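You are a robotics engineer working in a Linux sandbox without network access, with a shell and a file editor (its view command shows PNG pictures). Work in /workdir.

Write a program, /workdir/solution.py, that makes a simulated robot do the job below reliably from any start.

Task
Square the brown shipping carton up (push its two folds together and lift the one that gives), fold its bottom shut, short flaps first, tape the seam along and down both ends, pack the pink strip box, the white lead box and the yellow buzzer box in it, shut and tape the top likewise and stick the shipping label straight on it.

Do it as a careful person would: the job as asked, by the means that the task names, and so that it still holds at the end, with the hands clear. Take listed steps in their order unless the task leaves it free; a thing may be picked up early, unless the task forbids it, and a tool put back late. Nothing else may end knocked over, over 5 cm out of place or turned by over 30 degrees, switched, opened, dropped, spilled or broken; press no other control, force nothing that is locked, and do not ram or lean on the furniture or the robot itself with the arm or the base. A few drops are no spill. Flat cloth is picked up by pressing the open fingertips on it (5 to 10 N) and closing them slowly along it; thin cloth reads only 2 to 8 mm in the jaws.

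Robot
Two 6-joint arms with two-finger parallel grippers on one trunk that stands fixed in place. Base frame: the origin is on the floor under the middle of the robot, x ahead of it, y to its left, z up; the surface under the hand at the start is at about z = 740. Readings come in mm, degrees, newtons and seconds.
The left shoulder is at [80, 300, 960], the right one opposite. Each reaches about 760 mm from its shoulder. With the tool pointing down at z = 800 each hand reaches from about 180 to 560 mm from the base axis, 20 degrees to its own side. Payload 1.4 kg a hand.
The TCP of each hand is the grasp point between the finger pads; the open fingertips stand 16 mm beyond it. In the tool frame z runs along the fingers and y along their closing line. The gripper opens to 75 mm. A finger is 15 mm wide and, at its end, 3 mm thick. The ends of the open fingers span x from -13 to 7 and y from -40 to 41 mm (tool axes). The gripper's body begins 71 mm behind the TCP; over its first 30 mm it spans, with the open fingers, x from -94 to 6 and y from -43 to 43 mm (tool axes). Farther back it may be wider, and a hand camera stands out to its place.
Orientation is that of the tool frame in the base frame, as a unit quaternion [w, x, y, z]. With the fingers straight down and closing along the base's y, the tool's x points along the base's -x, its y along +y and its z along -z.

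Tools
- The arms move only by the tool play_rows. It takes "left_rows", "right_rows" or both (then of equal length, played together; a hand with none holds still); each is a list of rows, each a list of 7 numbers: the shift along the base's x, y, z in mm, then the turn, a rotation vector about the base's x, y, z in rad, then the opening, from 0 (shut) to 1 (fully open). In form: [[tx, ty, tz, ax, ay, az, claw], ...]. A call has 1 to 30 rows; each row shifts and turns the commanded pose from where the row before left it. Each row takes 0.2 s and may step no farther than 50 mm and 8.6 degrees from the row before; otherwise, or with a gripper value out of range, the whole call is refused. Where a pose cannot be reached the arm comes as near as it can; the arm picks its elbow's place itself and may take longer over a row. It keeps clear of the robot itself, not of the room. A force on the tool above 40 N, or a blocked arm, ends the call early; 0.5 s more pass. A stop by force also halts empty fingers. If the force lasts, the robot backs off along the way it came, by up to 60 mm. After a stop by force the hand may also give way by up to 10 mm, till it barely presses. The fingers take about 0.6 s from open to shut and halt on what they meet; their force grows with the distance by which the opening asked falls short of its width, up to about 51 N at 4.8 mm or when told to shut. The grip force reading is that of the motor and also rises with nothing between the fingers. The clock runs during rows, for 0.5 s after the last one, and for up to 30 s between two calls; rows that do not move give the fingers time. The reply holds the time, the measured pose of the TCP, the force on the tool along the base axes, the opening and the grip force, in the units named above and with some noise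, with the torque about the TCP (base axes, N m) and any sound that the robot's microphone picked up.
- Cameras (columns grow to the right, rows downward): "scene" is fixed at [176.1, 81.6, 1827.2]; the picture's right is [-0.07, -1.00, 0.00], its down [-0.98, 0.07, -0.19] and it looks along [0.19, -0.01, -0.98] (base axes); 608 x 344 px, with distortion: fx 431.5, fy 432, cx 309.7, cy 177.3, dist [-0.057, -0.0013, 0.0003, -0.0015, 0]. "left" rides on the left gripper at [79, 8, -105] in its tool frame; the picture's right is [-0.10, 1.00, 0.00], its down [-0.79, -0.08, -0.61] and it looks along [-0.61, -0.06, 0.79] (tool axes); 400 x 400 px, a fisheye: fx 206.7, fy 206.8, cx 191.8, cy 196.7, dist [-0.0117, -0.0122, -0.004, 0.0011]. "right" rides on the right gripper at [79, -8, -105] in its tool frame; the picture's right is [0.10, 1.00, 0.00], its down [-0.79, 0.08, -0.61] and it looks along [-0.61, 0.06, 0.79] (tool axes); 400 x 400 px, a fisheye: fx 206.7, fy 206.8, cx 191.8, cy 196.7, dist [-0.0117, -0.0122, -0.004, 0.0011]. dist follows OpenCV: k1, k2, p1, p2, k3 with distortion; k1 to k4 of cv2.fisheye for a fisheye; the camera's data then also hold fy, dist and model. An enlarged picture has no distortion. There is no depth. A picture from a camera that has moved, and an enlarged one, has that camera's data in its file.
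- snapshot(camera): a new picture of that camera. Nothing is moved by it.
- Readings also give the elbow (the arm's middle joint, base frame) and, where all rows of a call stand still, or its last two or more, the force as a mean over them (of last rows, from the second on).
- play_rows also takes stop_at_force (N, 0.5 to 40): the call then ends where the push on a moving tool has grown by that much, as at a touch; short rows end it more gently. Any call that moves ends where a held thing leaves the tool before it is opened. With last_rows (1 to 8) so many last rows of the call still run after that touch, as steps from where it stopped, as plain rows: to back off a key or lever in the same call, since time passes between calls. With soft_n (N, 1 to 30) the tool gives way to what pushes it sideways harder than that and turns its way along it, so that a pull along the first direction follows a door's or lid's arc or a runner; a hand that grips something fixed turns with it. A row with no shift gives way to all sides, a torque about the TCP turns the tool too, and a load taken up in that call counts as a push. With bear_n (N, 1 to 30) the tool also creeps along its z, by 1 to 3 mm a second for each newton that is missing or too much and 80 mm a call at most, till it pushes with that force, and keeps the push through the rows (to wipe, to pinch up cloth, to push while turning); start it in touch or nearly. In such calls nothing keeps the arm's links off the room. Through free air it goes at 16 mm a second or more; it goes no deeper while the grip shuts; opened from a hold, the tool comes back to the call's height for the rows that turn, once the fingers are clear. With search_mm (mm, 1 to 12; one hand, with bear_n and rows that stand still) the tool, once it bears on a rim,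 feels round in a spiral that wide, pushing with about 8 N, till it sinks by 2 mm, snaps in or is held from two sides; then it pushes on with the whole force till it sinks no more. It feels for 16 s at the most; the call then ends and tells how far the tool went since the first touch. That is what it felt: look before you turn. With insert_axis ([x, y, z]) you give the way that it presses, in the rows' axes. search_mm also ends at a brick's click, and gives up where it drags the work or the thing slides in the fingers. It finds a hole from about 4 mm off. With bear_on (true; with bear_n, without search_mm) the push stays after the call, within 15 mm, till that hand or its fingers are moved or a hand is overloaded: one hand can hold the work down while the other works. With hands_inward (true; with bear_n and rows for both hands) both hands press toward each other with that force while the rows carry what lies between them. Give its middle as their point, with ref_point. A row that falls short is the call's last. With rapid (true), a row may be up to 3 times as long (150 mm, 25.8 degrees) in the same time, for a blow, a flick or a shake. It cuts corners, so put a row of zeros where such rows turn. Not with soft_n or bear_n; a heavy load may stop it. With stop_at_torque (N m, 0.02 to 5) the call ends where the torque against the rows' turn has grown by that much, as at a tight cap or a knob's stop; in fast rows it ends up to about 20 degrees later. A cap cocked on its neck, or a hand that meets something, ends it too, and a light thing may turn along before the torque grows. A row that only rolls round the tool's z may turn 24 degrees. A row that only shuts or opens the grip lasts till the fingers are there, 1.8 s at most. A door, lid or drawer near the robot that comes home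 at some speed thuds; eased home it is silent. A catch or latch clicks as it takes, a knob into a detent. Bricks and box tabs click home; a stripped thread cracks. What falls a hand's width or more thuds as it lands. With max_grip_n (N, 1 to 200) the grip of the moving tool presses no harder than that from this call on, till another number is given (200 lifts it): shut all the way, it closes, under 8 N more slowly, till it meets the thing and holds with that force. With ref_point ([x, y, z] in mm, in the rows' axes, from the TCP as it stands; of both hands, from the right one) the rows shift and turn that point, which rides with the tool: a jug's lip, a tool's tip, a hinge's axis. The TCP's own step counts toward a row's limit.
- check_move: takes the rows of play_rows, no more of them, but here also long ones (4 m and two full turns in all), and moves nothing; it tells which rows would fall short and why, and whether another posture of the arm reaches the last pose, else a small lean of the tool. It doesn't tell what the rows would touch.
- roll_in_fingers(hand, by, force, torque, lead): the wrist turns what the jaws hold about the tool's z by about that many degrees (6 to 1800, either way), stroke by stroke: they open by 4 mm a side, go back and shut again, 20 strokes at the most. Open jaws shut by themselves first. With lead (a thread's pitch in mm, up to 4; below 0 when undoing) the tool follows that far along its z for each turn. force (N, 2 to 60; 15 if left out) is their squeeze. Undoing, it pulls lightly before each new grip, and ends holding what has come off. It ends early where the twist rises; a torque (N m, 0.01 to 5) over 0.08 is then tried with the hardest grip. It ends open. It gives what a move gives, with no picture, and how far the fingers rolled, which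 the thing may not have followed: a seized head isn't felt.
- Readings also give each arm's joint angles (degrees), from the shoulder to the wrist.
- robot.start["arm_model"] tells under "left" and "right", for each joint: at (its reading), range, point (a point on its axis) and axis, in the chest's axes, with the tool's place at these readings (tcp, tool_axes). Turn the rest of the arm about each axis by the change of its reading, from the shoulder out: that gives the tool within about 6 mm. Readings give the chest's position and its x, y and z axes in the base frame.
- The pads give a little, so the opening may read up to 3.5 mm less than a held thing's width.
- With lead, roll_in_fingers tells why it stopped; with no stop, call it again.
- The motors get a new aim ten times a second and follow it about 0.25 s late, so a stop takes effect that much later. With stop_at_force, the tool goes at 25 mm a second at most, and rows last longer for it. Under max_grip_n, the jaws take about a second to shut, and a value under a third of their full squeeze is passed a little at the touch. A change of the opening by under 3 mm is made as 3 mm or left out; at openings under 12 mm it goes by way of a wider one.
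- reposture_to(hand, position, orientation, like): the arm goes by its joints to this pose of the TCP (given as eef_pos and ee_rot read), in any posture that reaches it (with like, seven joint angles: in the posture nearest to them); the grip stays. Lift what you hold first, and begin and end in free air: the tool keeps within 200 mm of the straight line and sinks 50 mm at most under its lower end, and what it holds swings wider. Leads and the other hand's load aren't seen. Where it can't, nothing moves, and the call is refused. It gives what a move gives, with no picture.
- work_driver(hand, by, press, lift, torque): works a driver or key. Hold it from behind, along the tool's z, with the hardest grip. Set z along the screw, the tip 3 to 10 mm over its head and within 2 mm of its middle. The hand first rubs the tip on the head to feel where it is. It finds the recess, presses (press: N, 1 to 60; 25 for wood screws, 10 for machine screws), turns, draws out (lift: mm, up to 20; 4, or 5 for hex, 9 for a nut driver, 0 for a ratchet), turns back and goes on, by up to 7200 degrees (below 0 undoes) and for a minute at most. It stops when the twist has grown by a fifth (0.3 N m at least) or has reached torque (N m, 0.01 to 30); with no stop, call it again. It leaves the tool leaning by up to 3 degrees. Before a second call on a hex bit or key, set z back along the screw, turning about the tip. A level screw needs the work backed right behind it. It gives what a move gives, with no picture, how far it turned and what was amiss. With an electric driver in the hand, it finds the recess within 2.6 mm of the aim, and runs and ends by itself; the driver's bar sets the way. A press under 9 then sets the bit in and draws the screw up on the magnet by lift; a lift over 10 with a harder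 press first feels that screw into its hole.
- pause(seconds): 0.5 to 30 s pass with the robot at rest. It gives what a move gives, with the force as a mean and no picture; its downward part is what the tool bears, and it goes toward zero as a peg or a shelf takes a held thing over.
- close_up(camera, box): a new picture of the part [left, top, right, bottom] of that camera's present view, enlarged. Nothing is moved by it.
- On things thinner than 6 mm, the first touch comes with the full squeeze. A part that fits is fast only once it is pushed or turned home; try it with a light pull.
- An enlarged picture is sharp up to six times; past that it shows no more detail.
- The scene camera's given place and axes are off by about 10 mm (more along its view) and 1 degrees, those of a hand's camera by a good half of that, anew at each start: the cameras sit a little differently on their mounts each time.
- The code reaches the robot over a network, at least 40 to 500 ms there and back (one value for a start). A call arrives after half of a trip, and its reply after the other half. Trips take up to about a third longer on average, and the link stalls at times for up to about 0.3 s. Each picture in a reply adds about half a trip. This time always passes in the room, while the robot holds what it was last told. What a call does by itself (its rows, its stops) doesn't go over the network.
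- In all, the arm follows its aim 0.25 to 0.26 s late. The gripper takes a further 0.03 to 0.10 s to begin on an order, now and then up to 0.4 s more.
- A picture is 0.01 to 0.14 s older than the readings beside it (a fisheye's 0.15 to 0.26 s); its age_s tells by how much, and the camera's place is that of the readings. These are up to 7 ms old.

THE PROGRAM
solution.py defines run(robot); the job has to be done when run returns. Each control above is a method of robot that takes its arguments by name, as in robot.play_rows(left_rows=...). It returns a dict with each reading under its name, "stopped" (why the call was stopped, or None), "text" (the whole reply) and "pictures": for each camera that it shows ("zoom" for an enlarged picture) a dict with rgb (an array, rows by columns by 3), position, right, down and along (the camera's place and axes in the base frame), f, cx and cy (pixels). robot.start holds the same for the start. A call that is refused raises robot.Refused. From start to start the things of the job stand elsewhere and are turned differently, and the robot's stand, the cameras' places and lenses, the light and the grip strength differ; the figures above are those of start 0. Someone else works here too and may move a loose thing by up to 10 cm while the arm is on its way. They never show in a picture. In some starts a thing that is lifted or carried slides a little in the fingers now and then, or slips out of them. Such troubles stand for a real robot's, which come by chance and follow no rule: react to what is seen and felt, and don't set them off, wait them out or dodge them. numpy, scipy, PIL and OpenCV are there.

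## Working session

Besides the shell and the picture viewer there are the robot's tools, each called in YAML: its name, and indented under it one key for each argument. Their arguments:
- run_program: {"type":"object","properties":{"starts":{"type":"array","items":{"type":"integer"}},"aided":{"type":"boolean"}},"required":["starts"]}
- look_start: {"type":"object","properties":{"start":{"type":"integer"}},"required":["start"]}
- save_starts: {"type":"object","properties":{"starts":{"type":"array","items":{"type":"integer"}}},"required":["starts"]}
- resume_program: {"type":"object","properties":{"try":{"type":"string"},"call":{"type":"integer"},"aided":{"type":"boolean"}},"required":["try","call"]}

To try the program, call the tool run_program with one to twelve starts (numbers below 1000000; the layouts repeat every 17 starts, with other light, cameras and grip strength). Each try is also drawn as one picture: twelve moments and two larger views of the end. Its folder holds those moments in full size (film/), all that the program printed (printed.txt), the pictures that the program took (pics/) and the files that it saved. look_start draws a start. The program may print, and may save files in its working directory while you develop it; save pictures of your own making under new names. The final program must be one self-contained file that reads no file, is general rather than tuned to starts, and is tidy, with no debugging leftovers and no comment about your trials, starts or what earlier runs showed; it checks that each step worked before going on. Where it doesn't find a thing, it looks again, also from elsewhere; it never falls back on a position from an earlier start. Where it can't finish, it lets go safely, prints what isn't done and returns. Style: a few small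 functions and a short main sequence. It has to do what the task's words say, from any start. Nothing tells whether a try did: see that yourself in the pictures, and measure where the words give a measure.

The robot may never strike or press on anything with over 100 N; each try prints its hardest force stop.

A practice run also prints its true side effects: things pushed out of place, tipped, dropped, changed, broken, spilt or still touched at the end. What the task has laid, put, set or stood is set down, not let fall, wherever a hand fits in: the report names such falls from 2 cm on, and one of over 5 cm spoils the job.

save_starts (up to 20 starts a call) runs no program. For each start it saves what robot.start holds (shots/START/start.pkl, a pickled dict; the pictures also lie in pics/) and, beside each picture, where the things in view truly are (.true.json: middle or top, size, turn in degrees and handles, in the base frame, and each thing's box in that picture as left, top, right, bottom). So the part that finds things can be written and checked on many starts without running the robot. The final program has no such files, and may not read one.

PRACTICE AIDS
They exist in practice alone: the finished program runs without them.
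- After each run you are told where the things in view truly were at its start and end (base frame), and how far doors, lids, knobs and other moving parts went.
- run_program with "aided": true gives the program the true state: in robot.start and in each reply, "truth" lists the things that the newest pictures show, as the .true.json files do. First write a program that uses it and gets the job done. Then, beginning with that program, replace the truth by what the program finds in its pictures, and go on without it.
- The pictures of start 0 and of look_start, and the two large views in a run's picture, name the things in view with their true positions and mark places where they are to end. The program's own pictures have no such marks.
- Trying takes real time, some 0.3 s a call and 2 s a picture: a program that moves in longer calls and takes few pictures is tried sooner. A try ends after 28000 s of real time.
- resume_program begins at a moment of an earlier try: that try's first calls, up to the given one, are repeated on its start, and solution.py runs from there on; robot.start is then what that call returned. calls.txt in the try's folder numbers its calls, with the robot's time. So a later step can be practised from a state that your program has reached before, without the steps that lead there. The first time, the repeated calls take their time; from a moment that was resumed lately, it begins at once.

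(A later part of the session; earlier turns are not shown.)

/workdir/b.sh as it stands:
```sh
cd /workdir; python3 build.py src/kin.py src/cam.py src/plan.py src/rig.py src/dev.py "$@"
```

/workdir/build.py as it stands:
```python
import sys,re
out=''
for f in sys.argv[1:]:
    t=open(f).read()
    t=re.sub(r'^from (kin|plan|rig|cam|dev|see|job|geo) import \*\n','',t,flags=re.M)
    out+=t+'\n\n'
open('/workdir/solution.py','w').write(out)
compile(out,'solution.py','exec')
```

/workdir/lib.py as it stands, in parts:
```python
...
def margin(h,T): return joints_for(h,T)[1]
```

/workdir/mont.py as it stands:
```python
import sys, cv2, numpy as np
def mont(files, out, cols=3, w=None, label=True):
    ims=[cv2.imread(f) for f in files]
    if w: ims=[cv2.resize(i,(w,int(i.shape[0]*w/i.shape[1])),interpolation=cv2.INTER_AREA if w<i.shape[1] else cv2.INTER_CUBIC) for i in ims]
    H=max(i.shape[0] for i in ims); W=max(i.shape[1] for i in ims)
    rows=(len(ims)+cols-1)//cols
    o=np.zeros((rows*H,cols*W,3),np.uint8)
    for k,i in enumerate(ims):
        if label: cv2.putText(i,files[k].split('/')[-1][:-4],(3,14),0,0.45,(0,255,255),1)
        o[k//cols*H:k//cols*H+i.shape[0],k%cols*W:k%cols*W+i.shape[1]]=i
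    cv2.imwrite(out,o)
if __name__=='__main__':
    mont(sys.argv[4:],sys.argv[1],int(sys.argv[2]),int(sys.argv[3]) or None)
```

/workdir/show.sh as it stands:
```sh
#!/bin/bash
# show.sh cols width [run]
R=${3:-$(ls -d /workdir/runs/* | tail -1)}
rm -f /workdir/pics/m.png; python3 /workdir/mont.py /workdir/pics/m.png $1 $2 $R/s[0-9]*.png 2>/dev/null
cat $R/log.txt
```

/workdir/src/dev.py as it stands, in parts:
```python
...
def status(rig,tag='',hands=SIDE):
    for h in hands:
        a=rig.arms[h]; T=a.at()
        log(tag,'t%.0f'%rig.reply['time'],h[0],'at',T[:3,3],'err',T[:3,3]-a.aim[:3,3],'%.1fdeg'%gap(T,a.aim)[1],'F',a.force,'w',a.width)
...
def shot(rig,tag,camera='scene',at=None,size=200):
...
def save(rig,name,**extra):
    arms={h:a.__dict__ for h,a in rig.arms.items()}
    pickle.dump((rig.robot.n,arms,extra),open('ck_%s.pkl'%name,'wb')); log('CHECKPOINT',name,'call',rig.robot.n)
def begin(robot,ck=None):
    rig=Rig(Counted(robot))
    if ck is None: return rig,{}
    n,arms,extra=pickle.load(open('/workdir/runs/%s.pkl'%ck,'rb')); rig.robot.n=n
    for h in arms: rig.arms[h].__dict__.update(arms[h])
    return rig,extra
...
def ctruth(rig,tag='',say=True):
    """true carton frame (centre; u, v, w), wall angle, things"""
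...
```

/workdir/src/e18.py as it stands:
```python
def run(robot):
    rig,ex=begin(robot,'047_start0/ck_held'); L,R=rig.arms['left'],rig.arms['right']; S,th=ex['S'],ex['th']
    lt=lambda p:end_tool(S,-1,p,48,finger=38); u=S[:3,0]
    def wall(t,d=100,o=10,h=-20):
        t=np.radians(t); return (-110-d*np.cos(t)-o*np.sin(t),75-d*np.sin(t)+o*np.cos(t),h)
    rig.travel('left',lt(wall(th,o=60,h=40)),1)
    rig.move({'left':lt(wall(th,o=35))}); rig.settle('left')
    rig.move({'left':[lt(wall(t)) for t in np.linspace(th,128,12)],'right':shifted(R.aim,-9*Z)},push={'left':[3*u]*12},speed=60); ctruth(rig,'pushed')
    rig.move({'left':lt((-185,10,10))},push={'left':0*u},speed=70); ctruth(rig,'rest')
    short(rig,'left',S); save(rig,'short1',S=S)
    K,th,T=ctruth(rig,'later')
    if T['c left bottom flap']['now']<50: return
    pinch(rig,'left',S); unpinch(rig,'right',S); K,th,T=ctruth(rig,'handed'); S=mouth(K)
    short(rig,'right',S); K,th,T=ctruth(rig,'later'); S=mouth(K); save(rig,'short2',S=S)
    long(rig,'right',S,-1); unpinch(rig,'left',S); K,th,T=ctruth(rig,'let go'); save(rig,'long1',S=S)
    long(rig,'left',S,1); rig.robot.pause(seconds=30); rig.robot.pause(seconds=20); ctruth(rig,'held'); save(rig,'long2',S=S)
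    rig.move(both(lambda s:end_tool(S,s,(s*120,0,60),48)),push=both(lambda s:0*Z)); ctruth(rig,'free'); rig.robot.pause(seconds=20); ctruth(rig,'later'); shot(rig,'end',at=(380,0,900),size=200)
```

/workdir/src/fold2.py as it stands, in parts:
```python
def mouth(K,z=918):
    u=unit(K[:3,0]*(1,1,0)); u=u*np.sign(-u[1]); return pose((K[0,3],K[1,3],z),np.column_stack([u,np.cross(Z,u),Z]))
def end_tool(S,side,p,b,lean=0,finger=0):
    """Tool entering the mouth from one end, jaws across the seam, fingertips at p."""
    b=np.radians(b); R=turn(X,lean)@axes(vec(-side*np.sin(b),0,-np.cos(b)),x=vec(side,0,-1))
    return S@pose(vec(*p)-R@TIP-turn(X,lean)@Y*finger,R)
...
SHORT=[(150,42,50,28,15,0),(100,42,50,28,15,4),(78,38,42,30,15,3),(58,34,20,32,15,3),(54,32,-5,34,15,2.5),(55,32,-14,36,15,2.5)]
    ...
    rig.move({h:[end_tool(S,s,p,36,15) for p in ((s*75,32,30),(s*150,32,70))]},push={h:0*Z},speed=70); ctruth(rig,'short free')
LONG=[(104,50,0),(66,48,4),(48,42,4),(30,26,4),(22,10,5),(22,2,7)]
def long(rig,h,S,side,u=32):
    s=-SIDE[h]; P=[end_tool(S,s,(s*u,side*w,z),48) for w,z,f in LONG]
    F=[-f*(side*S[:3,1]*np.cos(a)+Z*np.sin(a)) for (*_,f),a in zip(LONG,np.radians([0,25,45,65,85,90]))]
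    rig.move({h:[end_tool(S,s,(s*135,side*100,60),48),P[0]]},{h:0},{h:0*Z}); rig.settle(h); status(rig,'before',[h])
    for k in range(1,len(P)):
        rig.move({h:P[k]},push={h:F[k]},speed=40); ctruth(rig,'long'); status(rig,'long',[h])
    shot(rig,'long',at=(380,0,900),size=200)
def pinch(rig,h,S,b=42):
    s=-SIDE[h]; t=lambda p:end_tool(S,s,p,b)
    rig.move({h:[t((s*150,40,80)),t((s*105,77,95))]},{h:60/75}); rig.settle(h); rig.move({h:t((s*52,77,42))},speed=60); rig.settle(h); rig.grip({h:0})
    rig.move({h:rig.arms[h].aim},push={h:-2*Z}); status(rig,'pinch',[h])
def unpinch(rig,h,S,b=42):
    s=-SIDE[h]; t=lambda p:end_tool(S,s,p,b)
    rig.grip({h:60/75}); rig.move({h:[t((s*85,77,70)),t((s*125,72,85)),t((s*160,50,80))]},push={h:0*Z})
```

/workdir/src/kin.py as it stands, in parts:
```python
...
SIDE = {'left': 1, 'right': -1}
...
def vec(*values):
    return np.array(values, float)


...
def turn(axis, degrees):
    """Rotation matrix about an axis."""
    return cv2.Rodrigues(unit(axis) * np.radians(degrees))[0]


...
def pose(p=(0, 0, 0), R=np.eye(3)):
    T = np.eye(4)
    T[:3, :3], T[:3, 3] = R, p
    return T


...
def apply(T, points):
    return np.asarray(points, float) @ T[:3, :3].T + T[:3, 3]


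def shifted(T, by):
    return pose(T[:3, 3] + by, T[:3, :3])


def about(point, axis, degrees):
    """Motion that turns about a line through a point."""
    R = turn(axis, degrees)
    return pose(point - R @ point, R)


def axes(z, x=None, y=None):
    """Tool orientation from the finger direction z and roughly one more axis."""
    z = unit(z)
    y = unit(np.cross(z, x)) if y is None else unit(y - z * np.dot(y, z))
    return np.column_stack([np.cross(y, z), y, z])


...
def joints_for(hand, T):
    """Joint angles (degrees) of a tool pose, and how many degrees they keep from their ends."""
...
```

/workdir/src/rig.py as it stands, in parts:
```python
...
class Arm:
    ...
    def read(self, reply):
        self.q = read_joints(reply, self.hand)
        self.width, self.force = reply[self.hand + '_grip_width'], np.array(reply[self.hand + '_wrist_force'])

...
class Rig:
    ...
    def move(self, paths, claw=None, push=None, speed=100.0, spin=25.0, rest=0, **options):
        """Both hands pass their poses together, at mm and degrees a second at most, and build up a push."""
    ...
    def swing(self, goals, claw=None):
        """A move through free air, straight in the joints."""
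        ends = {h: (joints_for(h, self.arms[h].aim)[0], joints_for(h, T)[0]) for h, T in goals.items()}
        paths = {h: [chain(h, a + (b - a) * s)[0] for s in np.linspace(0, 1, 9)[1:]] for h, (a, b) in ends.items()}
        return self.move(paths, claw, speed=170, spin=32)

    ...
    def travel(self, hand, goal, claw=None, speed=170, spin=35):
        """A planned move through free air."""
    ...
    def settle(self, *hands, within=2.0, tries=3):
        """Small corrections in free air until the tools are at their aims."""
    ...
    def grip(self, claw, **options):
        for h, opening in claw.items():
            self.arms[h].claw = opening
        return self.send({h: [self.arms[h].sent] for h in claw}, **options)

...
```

```bash
cd /workdir; python3 - <<'E'
s=open('src/fold2.py').read()
a=s.index('SHORT='); b=s.index('LONG=')
s=s[:a]+'''SHORT=[(150,42,52,26,15,0),(105,42,52,26,15,4),(85,42,50,26,15,5),(70,40,44,28,15,4),(58,36,24,31,15,3),(54,33,-3,34,15,2.5),(55,32,-14,36,15,2.5)]
def short(rig,h,S):
    s=-SIDE[h]; P=[end_tool(S,s,(s*u,w,z),b,lean) for u,w,z,b,lean,f in SHORT]
    F=[-f*(s*S[:3,0]*np.cos(a)+Z*np.sin(a)) for (*_,f),a in zip(SHORT,np.radians([0,0,10,35,65,90,100]))]
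    rig.move({h:P[0]},{h:0},{h:0*Z}); rig.settle(h)
    for k in (1,2,3):
        rig.move({h:P[k]},push={h:F[k]},speed=20); ctruth(rig,'short'); status(rig,'short')
    rig.move({h:P[4:]},push={h:F[4:]},speed=30); ctruth(rig,'short'); status(rig,'short',[h])
    rig.robot.pause(seconds=30)
    rig.move({h:[end_tool(S,s,p,36,15) for p in ((s*75,32,30),(s*150,32,70))]},push={h:0*Z},speed=70); ctruth(rig,'short free')
'''+s[b:]
s=s.replace("LONG=[(104,50,0),(66,48,4),(48,42,4),(30,26,4),(22,10,5),(22,2,7)]","LONG=[(108,52,0),(74,52,5),(54,50,6),(38,42,5),(26,24,4),(22,10,5),(22,2,7)]").replace("[0,25,45,65,85,90]","[0,0,15,40,65,85,90]").replace("speed=40); ctruth(rig,'long')","speed=20); ctruth(rig,'long')")
open('src/fold2.py','w').write(s)
E
./b.sh src/fold2.py src/e18.py
```

```text
(no output)
```

resume_program:
  try: "047_start0"
  call: 60
  aided: true

```text
start 0: the program ran to its end; ended at 135 s after 23 calls; force stops 0; side effects: ship carton back bottom is still touched; picture: runs/054_start0/film.png
truly, at the start (base frame, mm): pink strip box middle [420.0, 270.0, 758.0], turned 171.0 degrees; brown shipping carton inside top [348.0, 84.0, 818.0], turned -87.0 degrees; white lead box middle [317.0, 406.0, 759.0], turned -175.0 degrees; yellow buzzer box middle [477.0, 471.0, 757.0], turned 65.0 degrees; shipping label middle [613.0, -229.0, 815.0], turned -101.0 degrees; brown shipping carton back bottom flap middle [311.0, -68.0, 751.0], turned to 0.0 degrees (shut 90.0, open 0.0); brown shipping carton front bottom flap middle [303.0, 81.0, 742.0], turned to 0.0 degrees (shut 90.0, open 0.0); brown shipping carton left bottom flap middle [306.0, 117.0, 748.0], turned to 0.0 degrees (shut 90.0, open 0.0); brown shipping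 carton back wall middle [400.0, -64.0, 751.0], turned to 178.0 degrees (shut 90.0, open 0.0); brown shipping carton left wall middle [390.0, 121.0, 748.0], turned to 2.0 degrees (shut 90.0, open 0.0); brown shipping carton back top flap middle [489.0, -59.0, 751.0], turned to 0.0 degrees (shut 90.0, open 0.0); brown shipping carton front top flap middle [481.0, 91.0, 742.0], turned to 0.0 degrees (shut 90.0, open 0.0); brown shipping carton left top flap middle [475.0, 126.0, 748.0], turned to 0.0 degrees (shut 90.0, open 0.0)
truly, at the end (base frame, mm): brown shipping carton middle [317.0, -24.0, 866.0], turned -89.0 degrees; pink strip box middle [420.0, 270.0, 758.0], turned 171.0 degrees; brown shipping carton inside top [394.0, -22.0, 911.0], turned -89.0 degrees; white lead box middle [317.0, 406.0, 759.0], turned -175.0 degrees; yellow buzzer box middle [477.0, 471.0, 757.0], turned 65.0 degrees; shipping label middle [613.0, -229.0, 815.0], turned -101.0 degrees; brown shipping carton back bottom flap middle [470.0, -29.0, 955.0], turned to 0.6 degrees (shut 90.0, open 0.0); brown shipping carton right bottom flap middle [396.0, -139.0, 951.0], turned to -1.3 degrees (shut 90.0, open 0.0); brown shipping carton left bottom flap middle [391.0, 57.0, 938.0], turned to 49.9 degrees (shut 90.0, open 0.0); brown shipping carton back wall middle [471.0, -29.0, 866.0], turned to 93.0 degrees (shut 90.0, open 0.0); brown shipping carton right wall middle [396.0, -138.0, 866.0], turned to 87.0 degrees (shut 90.0, open 0.0); brown shipping carton left wall middle [392.0, 86.0, 866.0], turned to 87.0 degrees (shut 90.0, open 0.0); brown shipping carton front bottom flap middle [316.0, -24.0, 955.0], turned to -1.5 degrees (shut 90.0, open 0.0); brown shipping carton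 back top flap middle [471.0, -29.0, 778.0], turned to -0.2 degrees (shut 90.0, open 0.0); brown shipping carton right top flap middle [396.0, -138.0, 782.0], turned to -0.0 degrees (shut 90.0, open 0.0); brown shipping carton left top flap middle [392.0, 87.0, 782.0], turned to -1.3 degrees (shut 90.0, open 0.0)
truly, parts that move: brown shipping carton back bottom flap turns from 90 (shut) to 0 (open) degrees: 0 at the start, -2.7 to 0.7 on the way, 0.6 at the end; brown shipping carton front bottom flap turns from 90 (shut) to 0 (open) degrees: 0 at the start, -2.7 to 0 on the way, -1.5 at the end; brown shipping carton left bottom flap turns from 90 (shut) to 0 (open) degrees: 0 at the start, 0 to 85.2 on the way, 49.9 at the end; brown shipping carton back wall turns from 90 (shut) to 0 (open) degrees: 178 at the start, 65.6 to 178 on the way, 93 at the end; brown shipping carton left wall turns from 90 (shut) to 0 (open) degrees: 2 at the start, 2 to 114.4 on the way, 87 at the end; brown shipping carton back top flap turns from 90 (shut) to 0 (open) degrees: 0 at the start, -0.2 to 0.7 on the way, -0.2 at the end; brown shipping carton front top flap turns from 90 (shut) to 0 (open) degrees: 0 at the start, 0 to 1.3 on the way, 1.3 at the end; brown shipping carton left top flap turns from 90 (shut) to 0 (open) degrees: 0 at the start, -1.4 to 0 on the way, -1.3 at the end
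```

```bash
cd /workdir; ./show.sh 3 480
```

```text
   pushed th=114 lB=4 lT=-1 rB=-1 | c [402.6 -63.2 867.7] yaw -88.8 uz -0.01 v [-0.    0.01 -1.  ] 
   rest th=72 lB=1 lT=-1 rB=-1 | c [399.7  -7.5 867.3] yaw -89.3 uz -0.01 v [ 0.    0.01 -1.  ] 
   short th=83 lB=12 lT=-1 rB=-1 | c [396.5 -22.8 867.2] yaw -89.1 uz -0.01 v [ 0.    0.01 -1.  ] 
short t94 l at [428.4  81.8 985. ] err [ 4.8 -7.7  2.3] 2.0deg F [-2.2  6.4 -1.3] w 0.0
short t94 r at [461.6 -91.9 970.6] err [-0.4 -2.3  1.3] 0.5deg F [ 4.8 -0.9  3.4] w 2.8
   short th=83 lB=29 lT=-1 rB=-1 | c [396.3 -23.1 867.2] yaw -88.9 uz -0.01 v [ 0.    0.01 -1.  ] 
short t96 l at [428.9  61.6 982.5] err [ 5.2 -7.9  1.9] 2.2deg F [-3.6  8.4 -1.2] w 0.0
short t96 r at [461.9 -92.7 970.6] err [-0.1 -3.1  1.3] 0.4deg F [ 4.  -0.9  2.5] w 2.8
   short th=83 fB=-3 lB=40 lT=-1 rB=-1 | c [396.5 -23.2 867.1] yaw -89.0 uz -0.01 v [-0.    0.01 -1.  ] 
short t98 l at [427.5  50.3 974.8] err [ 5.7 -4.6  0.5] 1.6deg F [-1.7  4.5  3.3] w 0.0
short t98 r at [462.  -92.9 971.2] err [ 0.  -3.3  1.9] 0.4deg F [ 5.2 -0.1  3.9] w 2.8
   short th=87 fB=-2 lB=83 lT=-1 rB=-1 | c [396.1 -27.5 866.3] yaw -89.3 uz 0.00 v [ 0. -0. -1.] 
short t101 l at [431.8  30.7 934.9] err [ 17.7 -11.   20.1] 6.2deg F [ 3.1 -0.8  6.9] w 0.0
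   short free th=87 fB=-2 lB=50 lT=-1 rB=-1 | c [394.  -26.  866.3] yaw -88.8 uz -0.00 v [ 0.  0. -1.] 
CHECKPOINT short1 call 82
   later th=87 fB=-2 lB=50 lT=-1 rB=-1 | c [394.  -26.2 866.3] yaw -88.9 uz -0.00 v [ 0.  0. -1.] 
```

```bash
cd /workdir; python3 - <<'E'
s=open('src/fold2.py').read()
a=s.index('SHORT='); b=s.index('def pinch(')
s=s[:a]+'''SHORT=[(150,40,52,26,15,0),(105,40,52,26,15,4),(85,40,50,26,15,5),(70,38,44,28,15,4),(60,22,24,32,8,3),(56,8,-3,38,3,3),(60,0,-27,42,0,3)]
def short(rig,h,S):
    s=-SIDE[h]; P=[end_tool(S,s,(s*u,w,z),b,lean) for u,w,z,b,lean,f in SHORT]
    F=[-f*(s*S[:3,0]*np.cos(a)+Z*np.sin(a)) for (*_,f),a in zip(SHORT,np.radians([0,0,10,35,65,90,105]))]
    rig.move({h:P[0]},{h:0},{h:0*Z}); rig.settle(h)
    rig.move({h:P[1:4]},push={h:F[1:4]},speed=20); ctruth(rig,'short')
    rig.move({h:P[4:]},push={h:F[4:]},speed=30); ctruth(rig,'short'); status(rig,'short',[h])
    rig.move({h:[end_tool(S,s,p,42) for p in ((s*75,0,25),(s*150,10,70))]},push={h:0*Z},speed=70); ctruth(rig,'short free')
LONG=[(108,52,0),(74,52,5),(54,50,6),(38,42,5),(26,24,4),(22,10,5),(22,2,6)]
def long(rig,h,S,side,u=32):
    s=-SIDE[h]; P=[end_tool(S,s,(s*u,side*w,z),48) for w,z,f in LONG]
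    F=[-f*(side*S[:3,1]*np.cos(a)+Z*np.sin(a)) for (*_,f),a in zip(LONG,np.radians([0,0,15,40,65,85,90]))]
    rig.move({h:[end_tool(S,s,(s*135,-20,40),48),end_tool(S,s,(s*145,side*105,55),48),P[0]]},{h:0},{h:0*Z}); rig.settle(h); status(rig,'before',[h])
    for k in range(1,len(P),2):
        rig.move({h:P[k:k+2]},push={h:F[k:k+2]},speed=20); ctruth(rig,'long'); status(rig,'long')
    shot(rig,'long',at=(380,0,900),size=200)
def close_longs(rig,S):
    L,R=rig.arms['left'],rig.arms['right']; u=S[:3,0]; b=58
    t=lambda p:end_tool(S,1,p,b)
    rig.move({'right':[t((150,60,70)),t((125,70,45))]},{'right':50/75}); rig.settle('right')
    rig.move({'right':[t((70,72,32)),t((56,74,5))]},push={'right':[0*Z,-2*Z]},speed=50); rig.settle('right'); rig.grip({'right':12/75}); ctruth(rig,'fork'); status(rig,'fork',['right'])
    unpinch(rig,'left',S)
    rig.move({'left':[end_tool(S,-1,p,48) for p in ((-150,0,70),(-65,-10,40),(-56,-10,-4))]},{'left':0},{'left':[0*Z,0*Z,-3*Z]},speed=70); ctruth(rig,'pressed'); shot(rig,'pressed',at=(380,0,900),size=200)
    P=R.aim; pivot=apply(S,(0,72,-2))
    for part in ((12,25),(42,58)):
        rig.move({'right':[about(pivot,u,a)@P for a in part]},spin=12); ctruth(rig,'roll'); status(rig,'roll',['right'])
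    rig.grip({'right':0}); shot(rig,'roll',at=(380,0,900),size=200); save(rig,'rolled',S=S)
    long(rig,'left',S,-1)
    lt=lambda p:end_tool(S,-1,p,40)
    rig.move({'left':[end_tool(S,-1,(-45,-45,40),48),lt((-70,-20,70))]},push={'left':0*Z}); ctruth(rig,'free')
    rig.move({'left':lt((-70,0,60))},{'left':1}); rig.settle('left'); rig.move({'left':lt((-70,0,30))},push={'left':-2*Z},speed=40); ctruth(rig,'touch')
    rig.grip({'right':14/75}); rig.move({'right':[shifted(R.aim,50*u+8*Z),shifted(R.aim,110*u+25*Z)]},push={'right':0*Z}); ctruth(rig,'out')
    rig.move({'left':lt((-70,0,8))},push={'left':-14*Z},speed=30); ctruth(rig,'shut'); status(rig,'shut'); shot(rig,'shut',at=(380,0,900),size=200)
'''+s[b:]
open('src/fold2.py','w').write(s)
s=open('src/e18.py').read()
s=s[:s.index("    long(rig,'right'")]+"    close_longs(rig,S); save(rig,'shut',S=S)\n"
s=s.replace("128,12)]","143,12)]").replace("['now']<50","['now']<45")
open('src/e18.py','w').write(s)
import sys; sys.path.insert(0,'/workdir')
from lib import *
TIP=vec(-3,0,16)
exec(open('src/fold2.py').read())
S=pose((378,-25,918),turn(Z,-90))
for b in (50,58,65):
  P=end_tool(S,1,(56,74,5),b); print([round(margin('right',about(apply(S,(0,72,-2)),S[:3,0],a)@P)) for a in (0,20,40,58)],margin('right',shifted(about(apply(S,(0,72,-2)),S[:3,0],58)@P,S[:3,0]*110+25*Z)),[round(margin('right',end_tool(S,1,p,b))) for p in ((150,60,70),(125,70,45))])
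E
./b.sh src/fold2.py src/e18.py
```

```text
[40, 46, 42, 28] 27.203639892529452 [12, 22]
[32, 37, 41, 28] 22.350258489602084 [12, 23]
[25, 29, 33, 30] 15.364737652449108 [9, 23]
```

resume_program:
  try: "047_start0"
  call: 60
  aided: true

```text
start 0: the program ran to its end; ended at 105 s after 19 calls; force stops 0; side effects: ship carton back bottom is still touched; picture: runs/055_start0/film.png
truly, at the start (base frame, mm): pink strip box middle [420.0, 270.0, 758.0], turned 171.0 degrees; brown shipping carton inside top [348.0, 84.0, 818.0], turned -87.0 degrees; white lead box middle [317.0, 406.0, 759.0], turned -175.0 degrees; yellow buzzer box middle [477.0, 471.0, 757.0], turned 65.0 degrees; shipping label middle [613.0, -229.0, 815.0], turned -101.0 degrees; brown shipping carton back bottom flap middle [311.0, -68.0, 751.0], turned to 0.0 degrees (shut 90.0, open 0.0); brown shipping carton front bottom flap middle [303.0, 81.0, 742.0], turned to 0.0 degrees (shut 90.0, open 0.0); brown shipping carton left bottom flap middle [306.0, 117.0, 748.0], turned to 0.0 degrees (shut 90.0, open 0.0); brown shipping carton back wall middle [400.0, -64.0, 751.0], turned to 178.0 degrees (shut 90.0, open 0.0); brown shipping carton left wall middle [390.0, 121.0, 748.0], turned to 2.0 degrees (shut 90.0, open 0.0); brown shipping carton back top flap middle [489.0, -59.0, 751.0], turned to 0.0 degrees (shut 90.0, open 0.0); brown shipping carton front top flap middle [481.0, 91.0, 742.0], turned to 0.0 degrees (shut 90.0, open 0.0); brown shipping carton left top flap middle [475.0, 126.0, 748.0], turned to 0.0 degrees (shut 90.0, open 0.0)
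truly, at the end (base frame, mm): brown shipping carton middle [327.0, -79.0, 866.0], turned -90.0 degrees; pink strip box middle [420.0, 270.0, 758.0], turned 171.0 degrees; brown shipping carton inside top [404.0, -79.0, 911.0], turned -90.0 degrees; yellow buzzer box middle [477.0, 471.0, 757.0], turned 65.0 degrees; shipping label middle [613.0, -229.0, 815.0], turned -101.0 degrees; brown shipping carton back bottom flap middle [474.0, -34.0, 955.0], turned to 0.6 degrees (shut 90.0, open 0.0); brown shipping carton left bottom flap middle [400.0, 54.0, 951.0], turned to 1.4 degrees (shut 90.0, open 0.0); brown shipping carton right bottom flap middle [402.0, -169.0, 951.0], turned to -1.4 degrees (shut 90.0, open 0.0); brown shipping carton back wall middle [474.0, -34.0, 866.0], turned to 73.0 degrees (shut 90.0, open 0.0); brown shipping carton right wall middle [402.0, -168.0, 866.0], turned to 107.0 degrees (shut 90.0, open 0.0); brown shipping carton front bottom flap middle [327.0, -79.0, 955.0], turned to 0.0 degrees (shut 90.0, open 0.0); brown shipping carton left wall middle [400.0, 55.0, 866.0], turned to 107.0 degrees (shut 90.0, open 0.0); brown shipping carton back top flap middle [474.0, -34.0, 778.0], turned to 0.6 degrees (shut 90.0, open 0.0); brown shipping carton right top flap middle [402.0, -168.0, 782.0], turned to -0.0 degrees (shut 90.0, open 0.0); brown shipping carton left top flap middle [400.0, 56.0, 782.0], turned to -1.3 degrees (shut 90.0, open 0.0); brown shipping carton front top flap middle [327.0, -79.0, 778.0], turned to -0.2 degrees (shut 90.0, open 0.0)
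truly, parts that move: brown shipping carton back bottom flap turns from 90 (shut) to 0 (open) degrees: 0 at the start, -2.7 to 0.6 on the way, 0.6 at the end; brown shipping carton front bottom flap turns from 90 (shut) to 0 (open) degrees: 0 at the start, 0 to 0 on the way, 0 at the end; brown shipping carton left bottom flap turns from 90 (shut) to 0 (open) degrees: 0 at the start, 0 to 10.3 on the way, 1.4 at the end; brown shipping carton back wall turns from 90 (shut) to 0 (open) degrees: 178 at the start, 54.3 to 178 on the way, 73 at the end; brown shipping carton left wall turns from 90 (shut) to 0 (open) degrees: 2 at the start, 2 to 125.7 on the way, 107 at the end; brown shipping carton back top flap turns from 90 (shut) to 0 (open) degrees: 0 at the start, 0 to 0.7 on the way, 0.6 at the end; brown shipping carton front top flap turns from 90 (shut) to 0 (open) degrees: 0 at the start, -1 to 1.2 on the way, -0.2 at the end; brown shipping carton left top flap turns from 90 (shut) to 0 (open) degrees: 0 at the start, -1.4 to 0 on the way, -1.3 at the end
```

```bash
cd /workdir; ./show.sh 4 400
```

```text
   pushed th=126 lB=4 lT=-1 rB=-1 | c [411.9 -78.8 867. ] yaw -91.2 uz -0.01 v [-0.    0.01 -1.  ] 
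   rest th=102 lB=1 lT=-1 rB=-1 | c [400.5 -49.5 866.3] yaw -90.4 uz 0.00 v [ 0.  0. -1.] 
   short th=102 lB=10 lT=-1 rB=-1 | c [401.2 -52.5 866.3] yaw -90.5 uz 0.00 v [ 0. -0. -1.] 
   short th=112 lB=3 lT=-1 rB=-1 | c [404.7 -65.8 866.3] yaw -90.4 uz 0.00 v [-0. -0. -1.] 
short t101 l at [399.6  52.5 920.1] err [14.6  4.8 19.2] 3.6deg F [ 0.6  5.4 14.7] w 0.0
   short free th=107 lB=1 lT=-1 rB=-1 | c [400.8 -56.5 866.3] yaw -89.7 uz 0.00 v [ 0. -0. -1.] 
CHECKPOINT short1 call 78
   later th=107 lB=1 lT=-1 rB=-1 | c [400.8 -56.5 866.3] yaw -89.7 uz 0.00 v [ 0. -0. -1.] 
```

```bash
cd /workdir; sed -i 's/143,12)\]/122,12)]/' src/e18.py; ./b.sh src/fold2.py src/e18.py
```

```text
(no output)
```

resume_program:
  try: "047_start0"
  call: 60
  aided: true

```text
start 0: the program ran to its end; ended at 189 s after 87 calls; force stops 0; side effects: ship carton back bottom is still touched; picture: runs/056_start0/film.png
truly, at the start (base frame, mm): pink strip box middle [420.0, 270.0, 758.0], turned 171.0 degrees; brown shipping carton inside top [348.0, 84.0, 818.0], turned -87.0 degrees; white lead box middle [317.0, 406.0, 759.0], turned -175.0 degrees; yellow buzzer box middle [477.0, 471.0, 757.0], turned 65.0 degrees; shipping label middle [613.0, -229.0, 815.0], turned -101.0 degrees; brown shipping carton back bottom flap middle [311.0, -68.0, 751.0], turned to 0.0 degrees (shut 90.0, open 0.0); brown shipping carton front bottom flap middle [303.0, 81.0, 742.0], turned to 0.0 degrees (shut 90.0, open 0.0); brown shipping carton left bottom flap middle [306.0, 117.0, 748.0], turned to 0.0 degrees (shut 90.0, open 0.0); brown shipping carton back wall middle [400.0, -64.0, 751.0], turned to 178.0 degrees (shut 90.0, open 0.0); brown shipping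 carton left wall middle [390.0, 121.0, 748.0], turned to 2.0 degrees (shut 90.0, open 0.0); brown shipping carton back top flap middle [489.0, -59.0, 751.0], turned to 0.0 degrees (shut 90.0, open 0.0); brown shipping carton front top flap middle [481.0, 91.0, 742.0], turned to 0.0 degrees (shut 90.0, open 0.0); brown shipping carton left top flap middle [475.0, 126.0, 748.0], turned to 0.0 degrees (shut 90.0, open 0.0)
truly, at the end (base frame, mm): brown shipping carton middle [359.0, -97.0, 866.0], turned -108.0 degrees; pink strip box middle [420.0, 270.0, 758.0], turned 171.0 degrees; brown shipping carton inside top [426.0, -119.0, 920.0], turned -108.0 degrees; white lead box middle [317.0, 406.0, 759.0], turned -175.0 degrees; yellow buzzer box middle [477.0, 471.0, 757.0], turned 65.0 degrees; shipping label middle [613.0, -229.0, 815.0], turned -101.0 degrees; brown shipping carton right bottom flap middle [404.0, -191.0, 924.0], turned to 87.9 degrees (shut 90.0, open 0.0); brown shipping carton back bottom flap middle [470.0, -138.0, 962.0], turned to 39.2 degrees (shut 90.0, open 0.0); brown shipping carton back wall middle [503.0, -148.0, 886.0], turned to 91.8 degrees (shut 90.0, open 0.0); brown shipping carton right wall middle [397.0, -229.0, 876.0], turned to 88.2 degrees (shut 90.0, open 0.0); brown shipping carton front bottom flap middle [357.0, -97.0, 954.0], turned to 13.8 degrees (shut 90.0, open 0.0); brown shipping carton left bottom flap middle [446.0, -50.0, 925.0], turned to 85.3 degrees (shut 90.0, open 0.0); brown shipping carton left wall middle [465.0, -16.0, 876.0], turned to 88.2 degrees (shut 90.0, open 0.0); brown shipping carton back top flap middle [513.0, -151.0, 798.0], turned to 1.3 degrees (shut 90.0, open 0.0); brown shipping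 carton right top flap middle [408.0, -232.0, 791.0], turned to 0.0 degrees (shut 90.0, open 0.0); brown shipping carton left top flap middle [476.0, -19.0, 792.0], turned to -1.2 degrees (shut 90.0, open 0.0)
truly, parts that move: brown shipping carton back bottom flap turns from 90 (shut) to 0 (open) degrees: 0 at the start, -2.7 to 57.1 on the way, 39.2 at the end; brown shipping carton front bottom flap turns from 90 (shut) to 0 (open) degrees: 0 at the start, -3.4 to 31.7 on the way, 13.8 at the end; brown shipping carton left bottom flap turns from 90 (shut) to 0 (open) degrees: 0 at the start, 0 to 112.2 on the way, 85.3 at the end; brown shipping carton back wall turns from 90 (shut) to 0 (open) degrees: 178 at the start, 69.2 to 178 on the way, 91.8 at the end; brown shipping carton left wall turns from 90 (shut) to 0 (open) degrees: 2 at the start, 2 to 110.8 on the way, 88.2 at the end; brown shipping carton back top flap turns from 90 (shut) to 0 (open) degrees: 0 at the start, -2 to 3.9 on the way, 1.3 at the end; brown shipping carton front top flap turns from 90 (shut) to 0 (open) degrees: 0 at the start, -3.9 to 2.4 on the way, -1.7 at the end; brown shipping carton left top flap turns from 90 (shut) to 0 (open) degrees: 0 at the start, -1.4 to 0 on the way, -1.2 at the end
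```

```bash
cd /workdir; ./show.sh 4 400
```

```text
   pushed th=111 fT=1 lB=4 lT=-1 rB=-1 | c [399.5 -57.4 867.7] yaw -88.2 uz -0.01 v [-0.01  0.01 -1.  ] 
   rest th=69 lB=1 lT=-1 rB=-1 | c [398.9  -3.  867.6] yaw -88.8 uz -0.01 v [ 0.01  0.01 -1.  ] 
   short th=82 fB=-3 lB=38 lT=-1 rB=-1 | c [395.7 -21.1 867.3] yaw -88.9 uz -0.01 v [ 0.    0.01 -1.  ] 
   short th=87 bT=-2 fB=-2 fT=2 lB=112 lT=-1 rB=-1 | c [391.7 -28.7 866.3] yaw -88.8 uz -0.00 v [-0.  0. -1.] 
short t101 l at [419.7  35.1 926.1] err [ 34.7 -12.7  25.2] 10.3deg F [-0.5 -1.1  7.1] w 0.0
   short free th=87 bT=-1 fB=-1 fT=1 lB=61 lT=-1 rB=-1 | c [392.8 -27.5 866.3] yaw -89.2 uz -0.00 v [ 0.  0. -1.] 
CHECKPOINT short1 call 79
   later th=87 bT=-1 fB=-1 fT=1 lB=61 lT=-1 rB=-1 | c [392.8 -27.5 866.3] yaw -89.2 uz -0.00 v [ 0.  0. -1.] 
pinch t114 l at [471.2  40.5 969.7] err [ 9.2  0.8 -0.2] 2.0deg F [-3.1  3.4  0.3] w 2.8
   handed th=86 bB=1 fB=-2 lB=61 lT=-1 | c [387.1 -29.  866.3] yaw -87.7 uz -0.00 v [ 0.  0. -1.] 
   short th=86 fB=-2 lB=61 lT=-1 rB=39 | c [386.7 -28.  866.3] yaw -87.6 uz -0.00 v [ 0.  0. -1.] 
   short th=87 bT=-2 fB=-2 fT=2 lB=61 rB=123 | c [382.8 -30.5 866.3] yaw -87.5 uz 0.00 v [ 0.  0. -1.] 
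short t130 r at [386.1 -98.9 898.2] err [-3.9  2.9 -2.7] 0.8deg F [-0.8  2.7  4.9] w 0.0
   short free th=87 bT=-2 fB=-2 lB=61 lT=-1 rB=123 | c [382.8 -30.5 866.3] yaw -87.5 uz -0.00 v [ 0.  0. -1.] 
   later th=87 bT=-2 fB=-2 lB=61 lT=-1 rB=123 | c [382.8 -30.5 866.3] yaw -87.5 uz -0.00 v [ 0.  0. -1.] 
CHECKPOINT short2 call 102
   fork th=87 bB=1 bT=2 fB=-1 lB=61 lT=-1 rB=90 | c [386.5 -28.2 866.3] yaw -87.7 uz -0.00 v [-0.  0. -1.] 
fork t143 r at [458.8 -99.2 929.2] err [-1.  -0.9  0.3] 1.1deg F [ 2.  -4.8  7.7] w 12.8
   pressed th=88 bB=-1 bT=1 fB=-1 lB=104 lT=-1 rB=90 | c [386.  -21.8 866.3] yaw -87.5 uz 0.00 v [-0. -0. -1.] 
   roll th=87 bB=17 fB=-1 fT=2 lB=104 lT=-1 rB=97 | c [382.5 -21.7 866.3] yaw -88.1 uz -0.00 v [ 0.  0. -1.] 
roll t153 r at [448.  -97.5 925.2] err [-6.2  1.2 -3.4] 1.9deg F [ 3.7 -0.5  3.5] w 12.4
STOP stopped in row 14 (right hand): the held thing left the tool; the commanded pose is now the measured one
   roll th=87 bB=49 fB=-1 fT=-1 lB=103 lT=-1 rB=96 | c [387.6 -21.5 866.3] yaw -88.1 uz 0.00 v [-0. -0. -1.] 
roll t157 r at [445.6 -97.1 927.4] err [0. 0. 0.] 0.0deg F [-1.7 -1.1  1. ] w 12.0
CHECKPOINT rolled call 123
before t168 l at [274.3   9.9 978.8] err [ 1.4 -0.8  0.3] 0.5deg F [ 0.5 -0.2 -2.2] w 0.0
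   long th=88 bB=54 bT=1 fB=9 lB=86 rB=91 | c [403.5 -22.8 866.3] yaw -93.8 uz 0.00 v [-0. -0. -1.] 
long t172 l at [341.   15.4 977. ] err [14.2  2.4  0.5] 3.5deg F [-7.2  2.  -0.7] w 0.0
long t172 r at [ 451.5 -104.1  925.5] err [ 5.9 -7.  -1.9] 2.6deg F [ 2.  -0.9 -0.2] w 4.2
   long th=88 bB=54 bT=2 fB=12 fT=-1 lB=86 rB=91 | c [412.5 -20.8 866.3] yaw -98.5 uz 0.00 v [ 0. -0. -1.] 
long t174 l at [346.1  19.3 942.1] err [-8.8  5.  -8.4] 2.6deg F [-3.9 -0.8  5.7] w 0.0
long t174 r at [ 453.8 -106.1  925.9] err [ 8.2 -8.9 -1.4] 3.3deg F [ 0.7 -1.2 -1.8] w 4.8
   long th=88 bB=54 bT=2 fB=15 fT=-2 lB=86 rB=91 | c [412.5 -21.  866.4] yaw -98.5 uz 0.00 v [ 0. -0. -1.] 
long t176 l at [351.2  17.8 944.9] err [-7.7  3.3 16.4] 0.9deg F [-5.4  3.5 21. ] w 0.0
long t176 r at [ 454.  -106.3  925.8] err [ 8.4 -9.2 -1.6] 3.4deg F [2.8 0.  0. ] w 4.8
   free th=88 bB=53 bT=1 fB=6 lB=86 rB=91 | c [409.6 -17.8 866.7] yaw -98.4 uz 0.00 v [-0. -0. -1.] 
   touch th=88 bB=57 bT=4 fB=32 fT=-4 lB=87 rB=90 | c [423.9 -25.1 869.7] yaw -101.7 uz 0.03 v [-0.01 -0.03 -1.  ] 
   out th=88 bB=39 bT=1 fB=14 lB=85 lT=-1 rB=88 | c [ 431.  -122.6  875.9] yaw -107.6 uz -0.00 v [ 0.12 -0.04 -0.99] 
   shut th=88 bB=39 bT=1 fB=14 lB=85 lT=-1 rB=88 | c [ 431.  -122.6  875.9] yaw -107.6 uz -0.00 v [ 0.12 -0.04 -0.99] 
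shut t189 l at [347.3  89.  880.3] err [-31.9  36.9 -56.1] 15.2deg F [ 0.5 -0.5  1.9] w 74.8
shut t189 r at [ 450.3 -207.5  950. ] err [-0.1 -0.5 -2.4] 1.2deg F [ 1.7  2.  -1.6] w 12.8
CHECKPOINT shut call 147
```

View /workdir/pics/m.png

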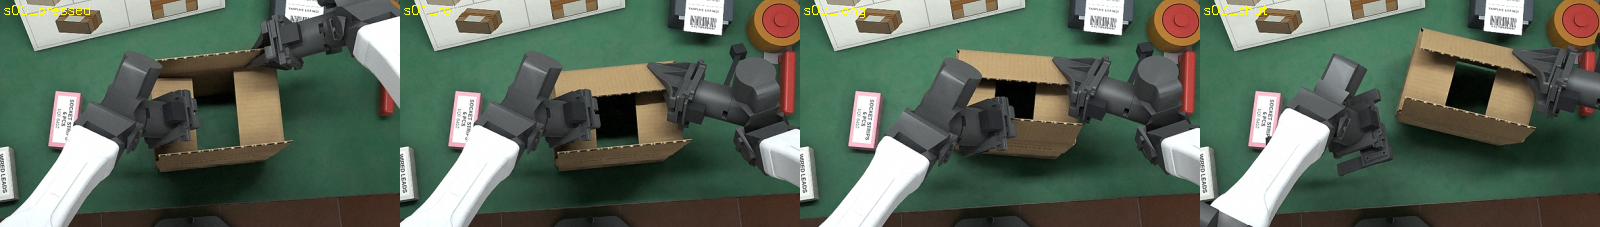

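```bash
cd /workdir; python3 - <<'E'
import sys; sys.path.insert(0,'/workdir')
from lib import *
TIP=vec(-3,0,16)
exec(open('src/fold2.py').read())
for c in ((380,-25,918),(380,-60,918),(380,-25,843),(400,0,918)):
  S=pose(c,turn(Z,-90)); print(c)
  for b in (60,70,75,80):
    P=end_tool(S,-1,(-72,-77,48),b); Q=[about(apply(S,(0,-77,0)),S[:3,0],-a)@P for a in (0,20,40,55,65)]
    print(b,[round(margin('left',q)) for q in Q],round(margin('left',shifted(Q[-1],-60*S[:3,0]))),joints_for('left',Q[-1])[0],round(margin('left',shifted(P,-70*S[:3,0]))))
E
```

```text
(380, -25, 918)
60 [37, 28, 21, 2, -13] -25 [-16.07  51.87  69.65 101.28 -73.26  66.03] 30
70 [27, 20, 13, 9, 7] -18 [-14.21  41.54  88.1   76.13 -80.76  49.73] 19
75 [23, 16, 11, 7, 4] -14 [-13.48  32.83 102.74  45.99 -83.72  25.81] 14
80 [19, 14, 9, 6, 4] -8 [-12.9   24.78 123.28 -10.24 -84.32 -17.66] 8
(380, -60, 918)
60 [41, 30, 21, 15, -1] -19 [-20.57  50.4   69.97  89.2  -75.94  52.32] 33
70 [32, 23, 15, 10, 6] -5 [-19.08  35.05  97.53  41.8  -81.65  17.99] 22
75 [28, 20, 14, 9, 6] 5 [-18.55  28.1  114.88  -0.79 -82.04 -13.83] 17
80 [25, 19, 13, 10, 8] 2 [-18.19  27.55 126.54 -39.16 -79.97 -40.74] 13
(380, -25, 843)
60 [36, 28, 21, 15, -2] -14 [-16.07  59.53  73.36  89.91 -73.26  66.03] 30
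70 [27, 20, 13, 9, 7] -7 [-14.21  50.43  91.43  63.91 -80.76  49.73] 19
75 [23, 16, 11, 7, 4] -3 [-13.48  42.98 106.06  32.51 -83.72  25.81] 14
80 [19, 14, 9, 6, 4] 3 [-12.9   38.5  125.08 -25.76 -84.32 -17.66] 8
(400, 0, 918)
60 [33, 26, 10, -11, -25] -33 [-12.14  57.97  59.93 113.09 -70.38  74.65] 28
70 [23, 18, 13, 5, -10] -28 [-10.08  50.04  76.    98.2  -78.36  68.5 ] 18
75 [18, 13, 9, 7, 3] -25 [ -9.22  44.91  85.07  85.08 -82.32  59.55] 13
80 [14, 10, 6, 4, 2] -24 [ -8.5   35.17 100.62  51.98 -85.75  32.46] 8
```

```bash
cd /workdir; python3 - <<'E'
s=open('src/fold2.py').read()
a=s.index('LONG='); b=s.index('def pinch(')
s=s[:a]+'''LONG=[(112,52,0,0),(84,52,3,0),(62,50,8,10),(44,44,8,35),(30,28,7,60),(24,10,7,80),(24,2,8,90)]
def front(rig,S):
    R=S[:3,:3]@axes(vec(0,np.sin(.45),-np.cos(.45)),x=-Y); w=S[:3,1]
    P=[pose(apply(S,(5,-y,z))-R@TIP,R) for y,z,f,a in LONG]; F=[f*(w*np.cos(np.radians(a))-Z*np.sin(np.radians(a))) for y,z,f,a in LONG]
    rig.travel('left',shifted(P[0],-15*w+25*Z)); rig.move({'left':P[0]}); rig.settle('left'); A=rig.arms['right'].aim
    for k in (1,3,5):
        rig.move({'left':P[k:k+2],'right':A},push={'left':F[k:k+2],'right':[-0.8*f*(1,1,0)-2*Z for f in F[k:k+2]]},speed=20); ctruth(rig,'long'); status(rig,'long')
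    shot(rig,'long',at=(380,0,900),size=200)
    rig.move({'left':[P[4],shifted(P[3],25*Z-20*w),shifted(P[3],55*Z-20*w)]},push={'left':0*Z}); ctruth(rig,'free')
def fork(rig,S):
    L,R=rig.arms['left'],rig.arms['right']; u=S[:3,0]; b=52
    t=lambda p:end_tool(S,1,p,b)
    rig.move({'right':[t((150,60,70)),t((125,70,45))]},{'right':50/75}); rig.settle('right')
    rig.move({'right':[t((70,72,32)),t((56,74,5))]},push={'right':[0*Z,-2*Z]},speed=50); rig.settle('right'); rig.grip({'right':12/75}); ctruth(rig,'fork'); status(rig,'fork',['right'])
    unpinch(rig,'left',S)
    rig.move({'left':[end_tool(S,-1,p,48) for p in ((-150,0,70),(-65,-10,40),(-56,-10,0))]},{'left':0},{'left':[0*Z,0*Z,-2.5*Z]},speed=70); ctruth(rig,'pressed')
    P=R.aim; pivot=apply(S,(0,72,-2))
    rig.move({'right':[about(pivot,u,a)@P for a in (12,25)]},spin=12); rig.grip({'right':0})
    rig.move({'right':[about(pivot,u,a)@P for a in (42,58)]},spin=12); ctruth(rig,'roll'); status(rig,'roll',['right'])
    rig.move({'left':[end_tool(S,-1,p,48) for p in ((-80,-15,30),(-150,-15,70))]},push={'left':0*Z})
def press(rig,S):
    L,R=rig.arms['left'],rig.arms['right']; u=S[:3,0]
    lt=lambda p:end_tool(S,-1,p,30)
    rig.swing({'left':lt((-75,0,75))},{'left':1}); rig.settle('left'); rig.move({'left':lt((-75,0,30))},push={'left':-4*Z},speed=40); ctruth(rig,'touch'); status(rig,'touch')
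    rig.grip({'right':16/75}); rig.move({'right':[shifted(R.aim,50*u+4*Z),shifted(R.aim,100*u+15*Z)]},push={'right':0*Z},speed=50); ctruth(rig,'out')
    rig.move({'left':lt((-75,0,14))},push={'left':-10*Z},speed=30); ctruth(rig,'shut'); rig.grip({'left':35/75})
    rig.move({'left':lt((-75,0,8))},push={'left':-14*Z},speed=30); ctruth(rig,'shut'); status(rig,'shut'); shot(rig,'shut',at=(380,0,900),size=200)
'''+s[b:]
open('src/fold2.py','w').write(s)
open('src/e20.py','w').write('''def run(robot):
    rig,ex=begin(robot,'056_start0/ck_short2'); S=ex['S']
    fork(rig,S); K,th,T=ctruth(rig,'rolled'); S=mouth(K); save(rig,'rolled',S=S)
    front(rig,S); K,th,T=ctruth(rig); S=mouth(K); save(rig,'front',S=S)
    press(rig,S); save(rig,'shut',S=S)
''')
E
./b.sh src/fold2.py src/e20.py
```

```text
(no output)
```

resume_program:
  try: "056_start0"
  call: 102
  aided: true

```text
start 0: the program ran to its end; ended at 198 s after 48 calls; force stops 0; side effects: ship carton back bottom is still touched; ship carton right bottom is still touched; picture: runs/057_start0/film.png
truly, at the start (base frame, mm): pink strip box middle [420.0, 270.0, 758.0], turned 171.0 degrees; brown shipping carton inside top [348.0, 84.0, 818.0], turned -87.0 degrees; white lead box middle [317.0, 406.0, 759.0], turned -175.0 degrees; yellow buzzer box middle [477.0, 471.0, 757.0], turned 65.0 degrees; shipping label middle [613.0, -229.0, 815.0], turned -101.0 degrees; brown shipping carton back bottom flap middle [311.0, -68.0, 751.0], turned to 0.0 degrees (shut 90.0, open 0.0); brown shipping carton front bottom flap middle [303.0, 81.0, 742.0], turned to 0.0 degrees (shut 90.0, open 0.0); brown shipping carton left bottom flap middle [306.0, 117.0, 748.0], turned to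 0.0 degrees (shut 90.0, open 0.0); brown shipping carton back wall middle [400.0, -64.0, 751.0], turned to 178.0 degrees (shut 90.0, open 0.0); brown shipping carton left wall middle [390.0, 121.0, 748.0], turned to 2.0 degrees (shut 90.0, open 0.0); brown shipping carton back top flap middle [489.0, -59.0, 751.0], turned to 0.0 degrees (shut 90.0, open 0.0); brown shipping carton front top flap middle [481.0, 91.0, 742.0], turned to 0.0 degrees (shut 90.0, open 0.0); brown shipping carton left top flap middle [475.0, 126.0, 748.0], turned to 0.0 degrees (shut 90.0, open 0.0)
truly, at the end (base frame, mm): brown shipping carton middle [332.0, -89.0, 866.0], turned -103.0 degrees; pink strip box middle [420.0, 270.0, 758.0], turned 171.0 degrees; brown shipping carton inside top [405.0, -105.0, 914.0], turned -103.0 degrees; white lead box middle [317.0, 406.0, 759.0], turned -175.0 degrees; yellow buzzer box middle [477.0, 471.0, 757.0], turned 65.0 degrees; shipping label middle [613.0, -229.0, 815.0], turned -101.0 degrees; brown shipping carton right bottom flap middle [390.0, -180.0, 917.0], turned to 89.7 degrees (shut 90.0, open 0.0); brown shipping carton back bottom flap middle [452.0, -121.0, 951.0], turned to 42.4 degrees (shut 90.0, open 0.0); brown shipping carton back wall middle [481.0, -128.0, 873.0], turned to 92.3 degrees (shut 90.0, open 0.0); brown shipping carton right wall middle [382.0, -217.0, 870.0], turned to 87.7 degrees (shut 90.0, open 0.0); brown shipping carton left wall middle [431.0, 1.0, 870.0], turned to 87.7 degrees (shut 90.0, open 0.0); brown shipping carton left bottom flap middle [419.0, -35.0, 920.0], turned to 84.0 degrees (shut 90.0, open 0.0); brown shipping carton left top flap middle [435.0, 1.0, 785.0], turned to -1.2 degrees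 (shut 90.0, open 0.0); brown shipping carton front bottom flap middle [332.0, -88.0, 955.0], turned to 4.6 degrees (shut 90.0, open 0.0); brown shipping carton right top flap middle [386.0, -218.0, 785.0], turned to 0.0 degrees (shut 90.0, open 0.0); brown shipping carton back top flap middle [484.0, -128.0, 784.0], turned to 0.7 degrees (shut 90.0, open 0.0)
truly, parts that move: brown shipping carton back bottom flap turns from 90 (shut) to 0 (open) degrees: 0 at the start, -3.7 to 59.7 on the way, 42.4 at the end; brown shipping carton front bottom flap turns from 90 (shut) to 0 (open) degrees: 0 at the start, -3.4 to 16.8 on the way, 4.6 at the end; brown shipping carton left bottom flap turns from 90 (shut) to 0 (open) degrees: 0 at the start, 0 to 112.2 on the way, 84 at the end; brown shipping carton back wall turns from 90 (shut) to 0 (open) degrees: 178 at the start, 69.2 to 178 on the way, 92.3 at the end; brown shipping carton left wall turns from 90 (shut) to 0 (open) degrees: 2 at the start, 2 to 110.8 on the way, 87.7 at the end; brown shipping carton back top flap turns from 90 (shut) to 0 (open) degrees: 0 at the start, -2 to 4 on the way, 0.7 at the end; brown shipping carton front top flap turns from 90 (shut) to 0 (open) degrees: 0 at the start, -3 to 3 on the way, -0.1 at the end; brown shipping carton left top flap turns from 90 (shut) to 0 (open) degrees: 0 at the start, -1.4 to 0 on the way, -1.2 at the end
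```

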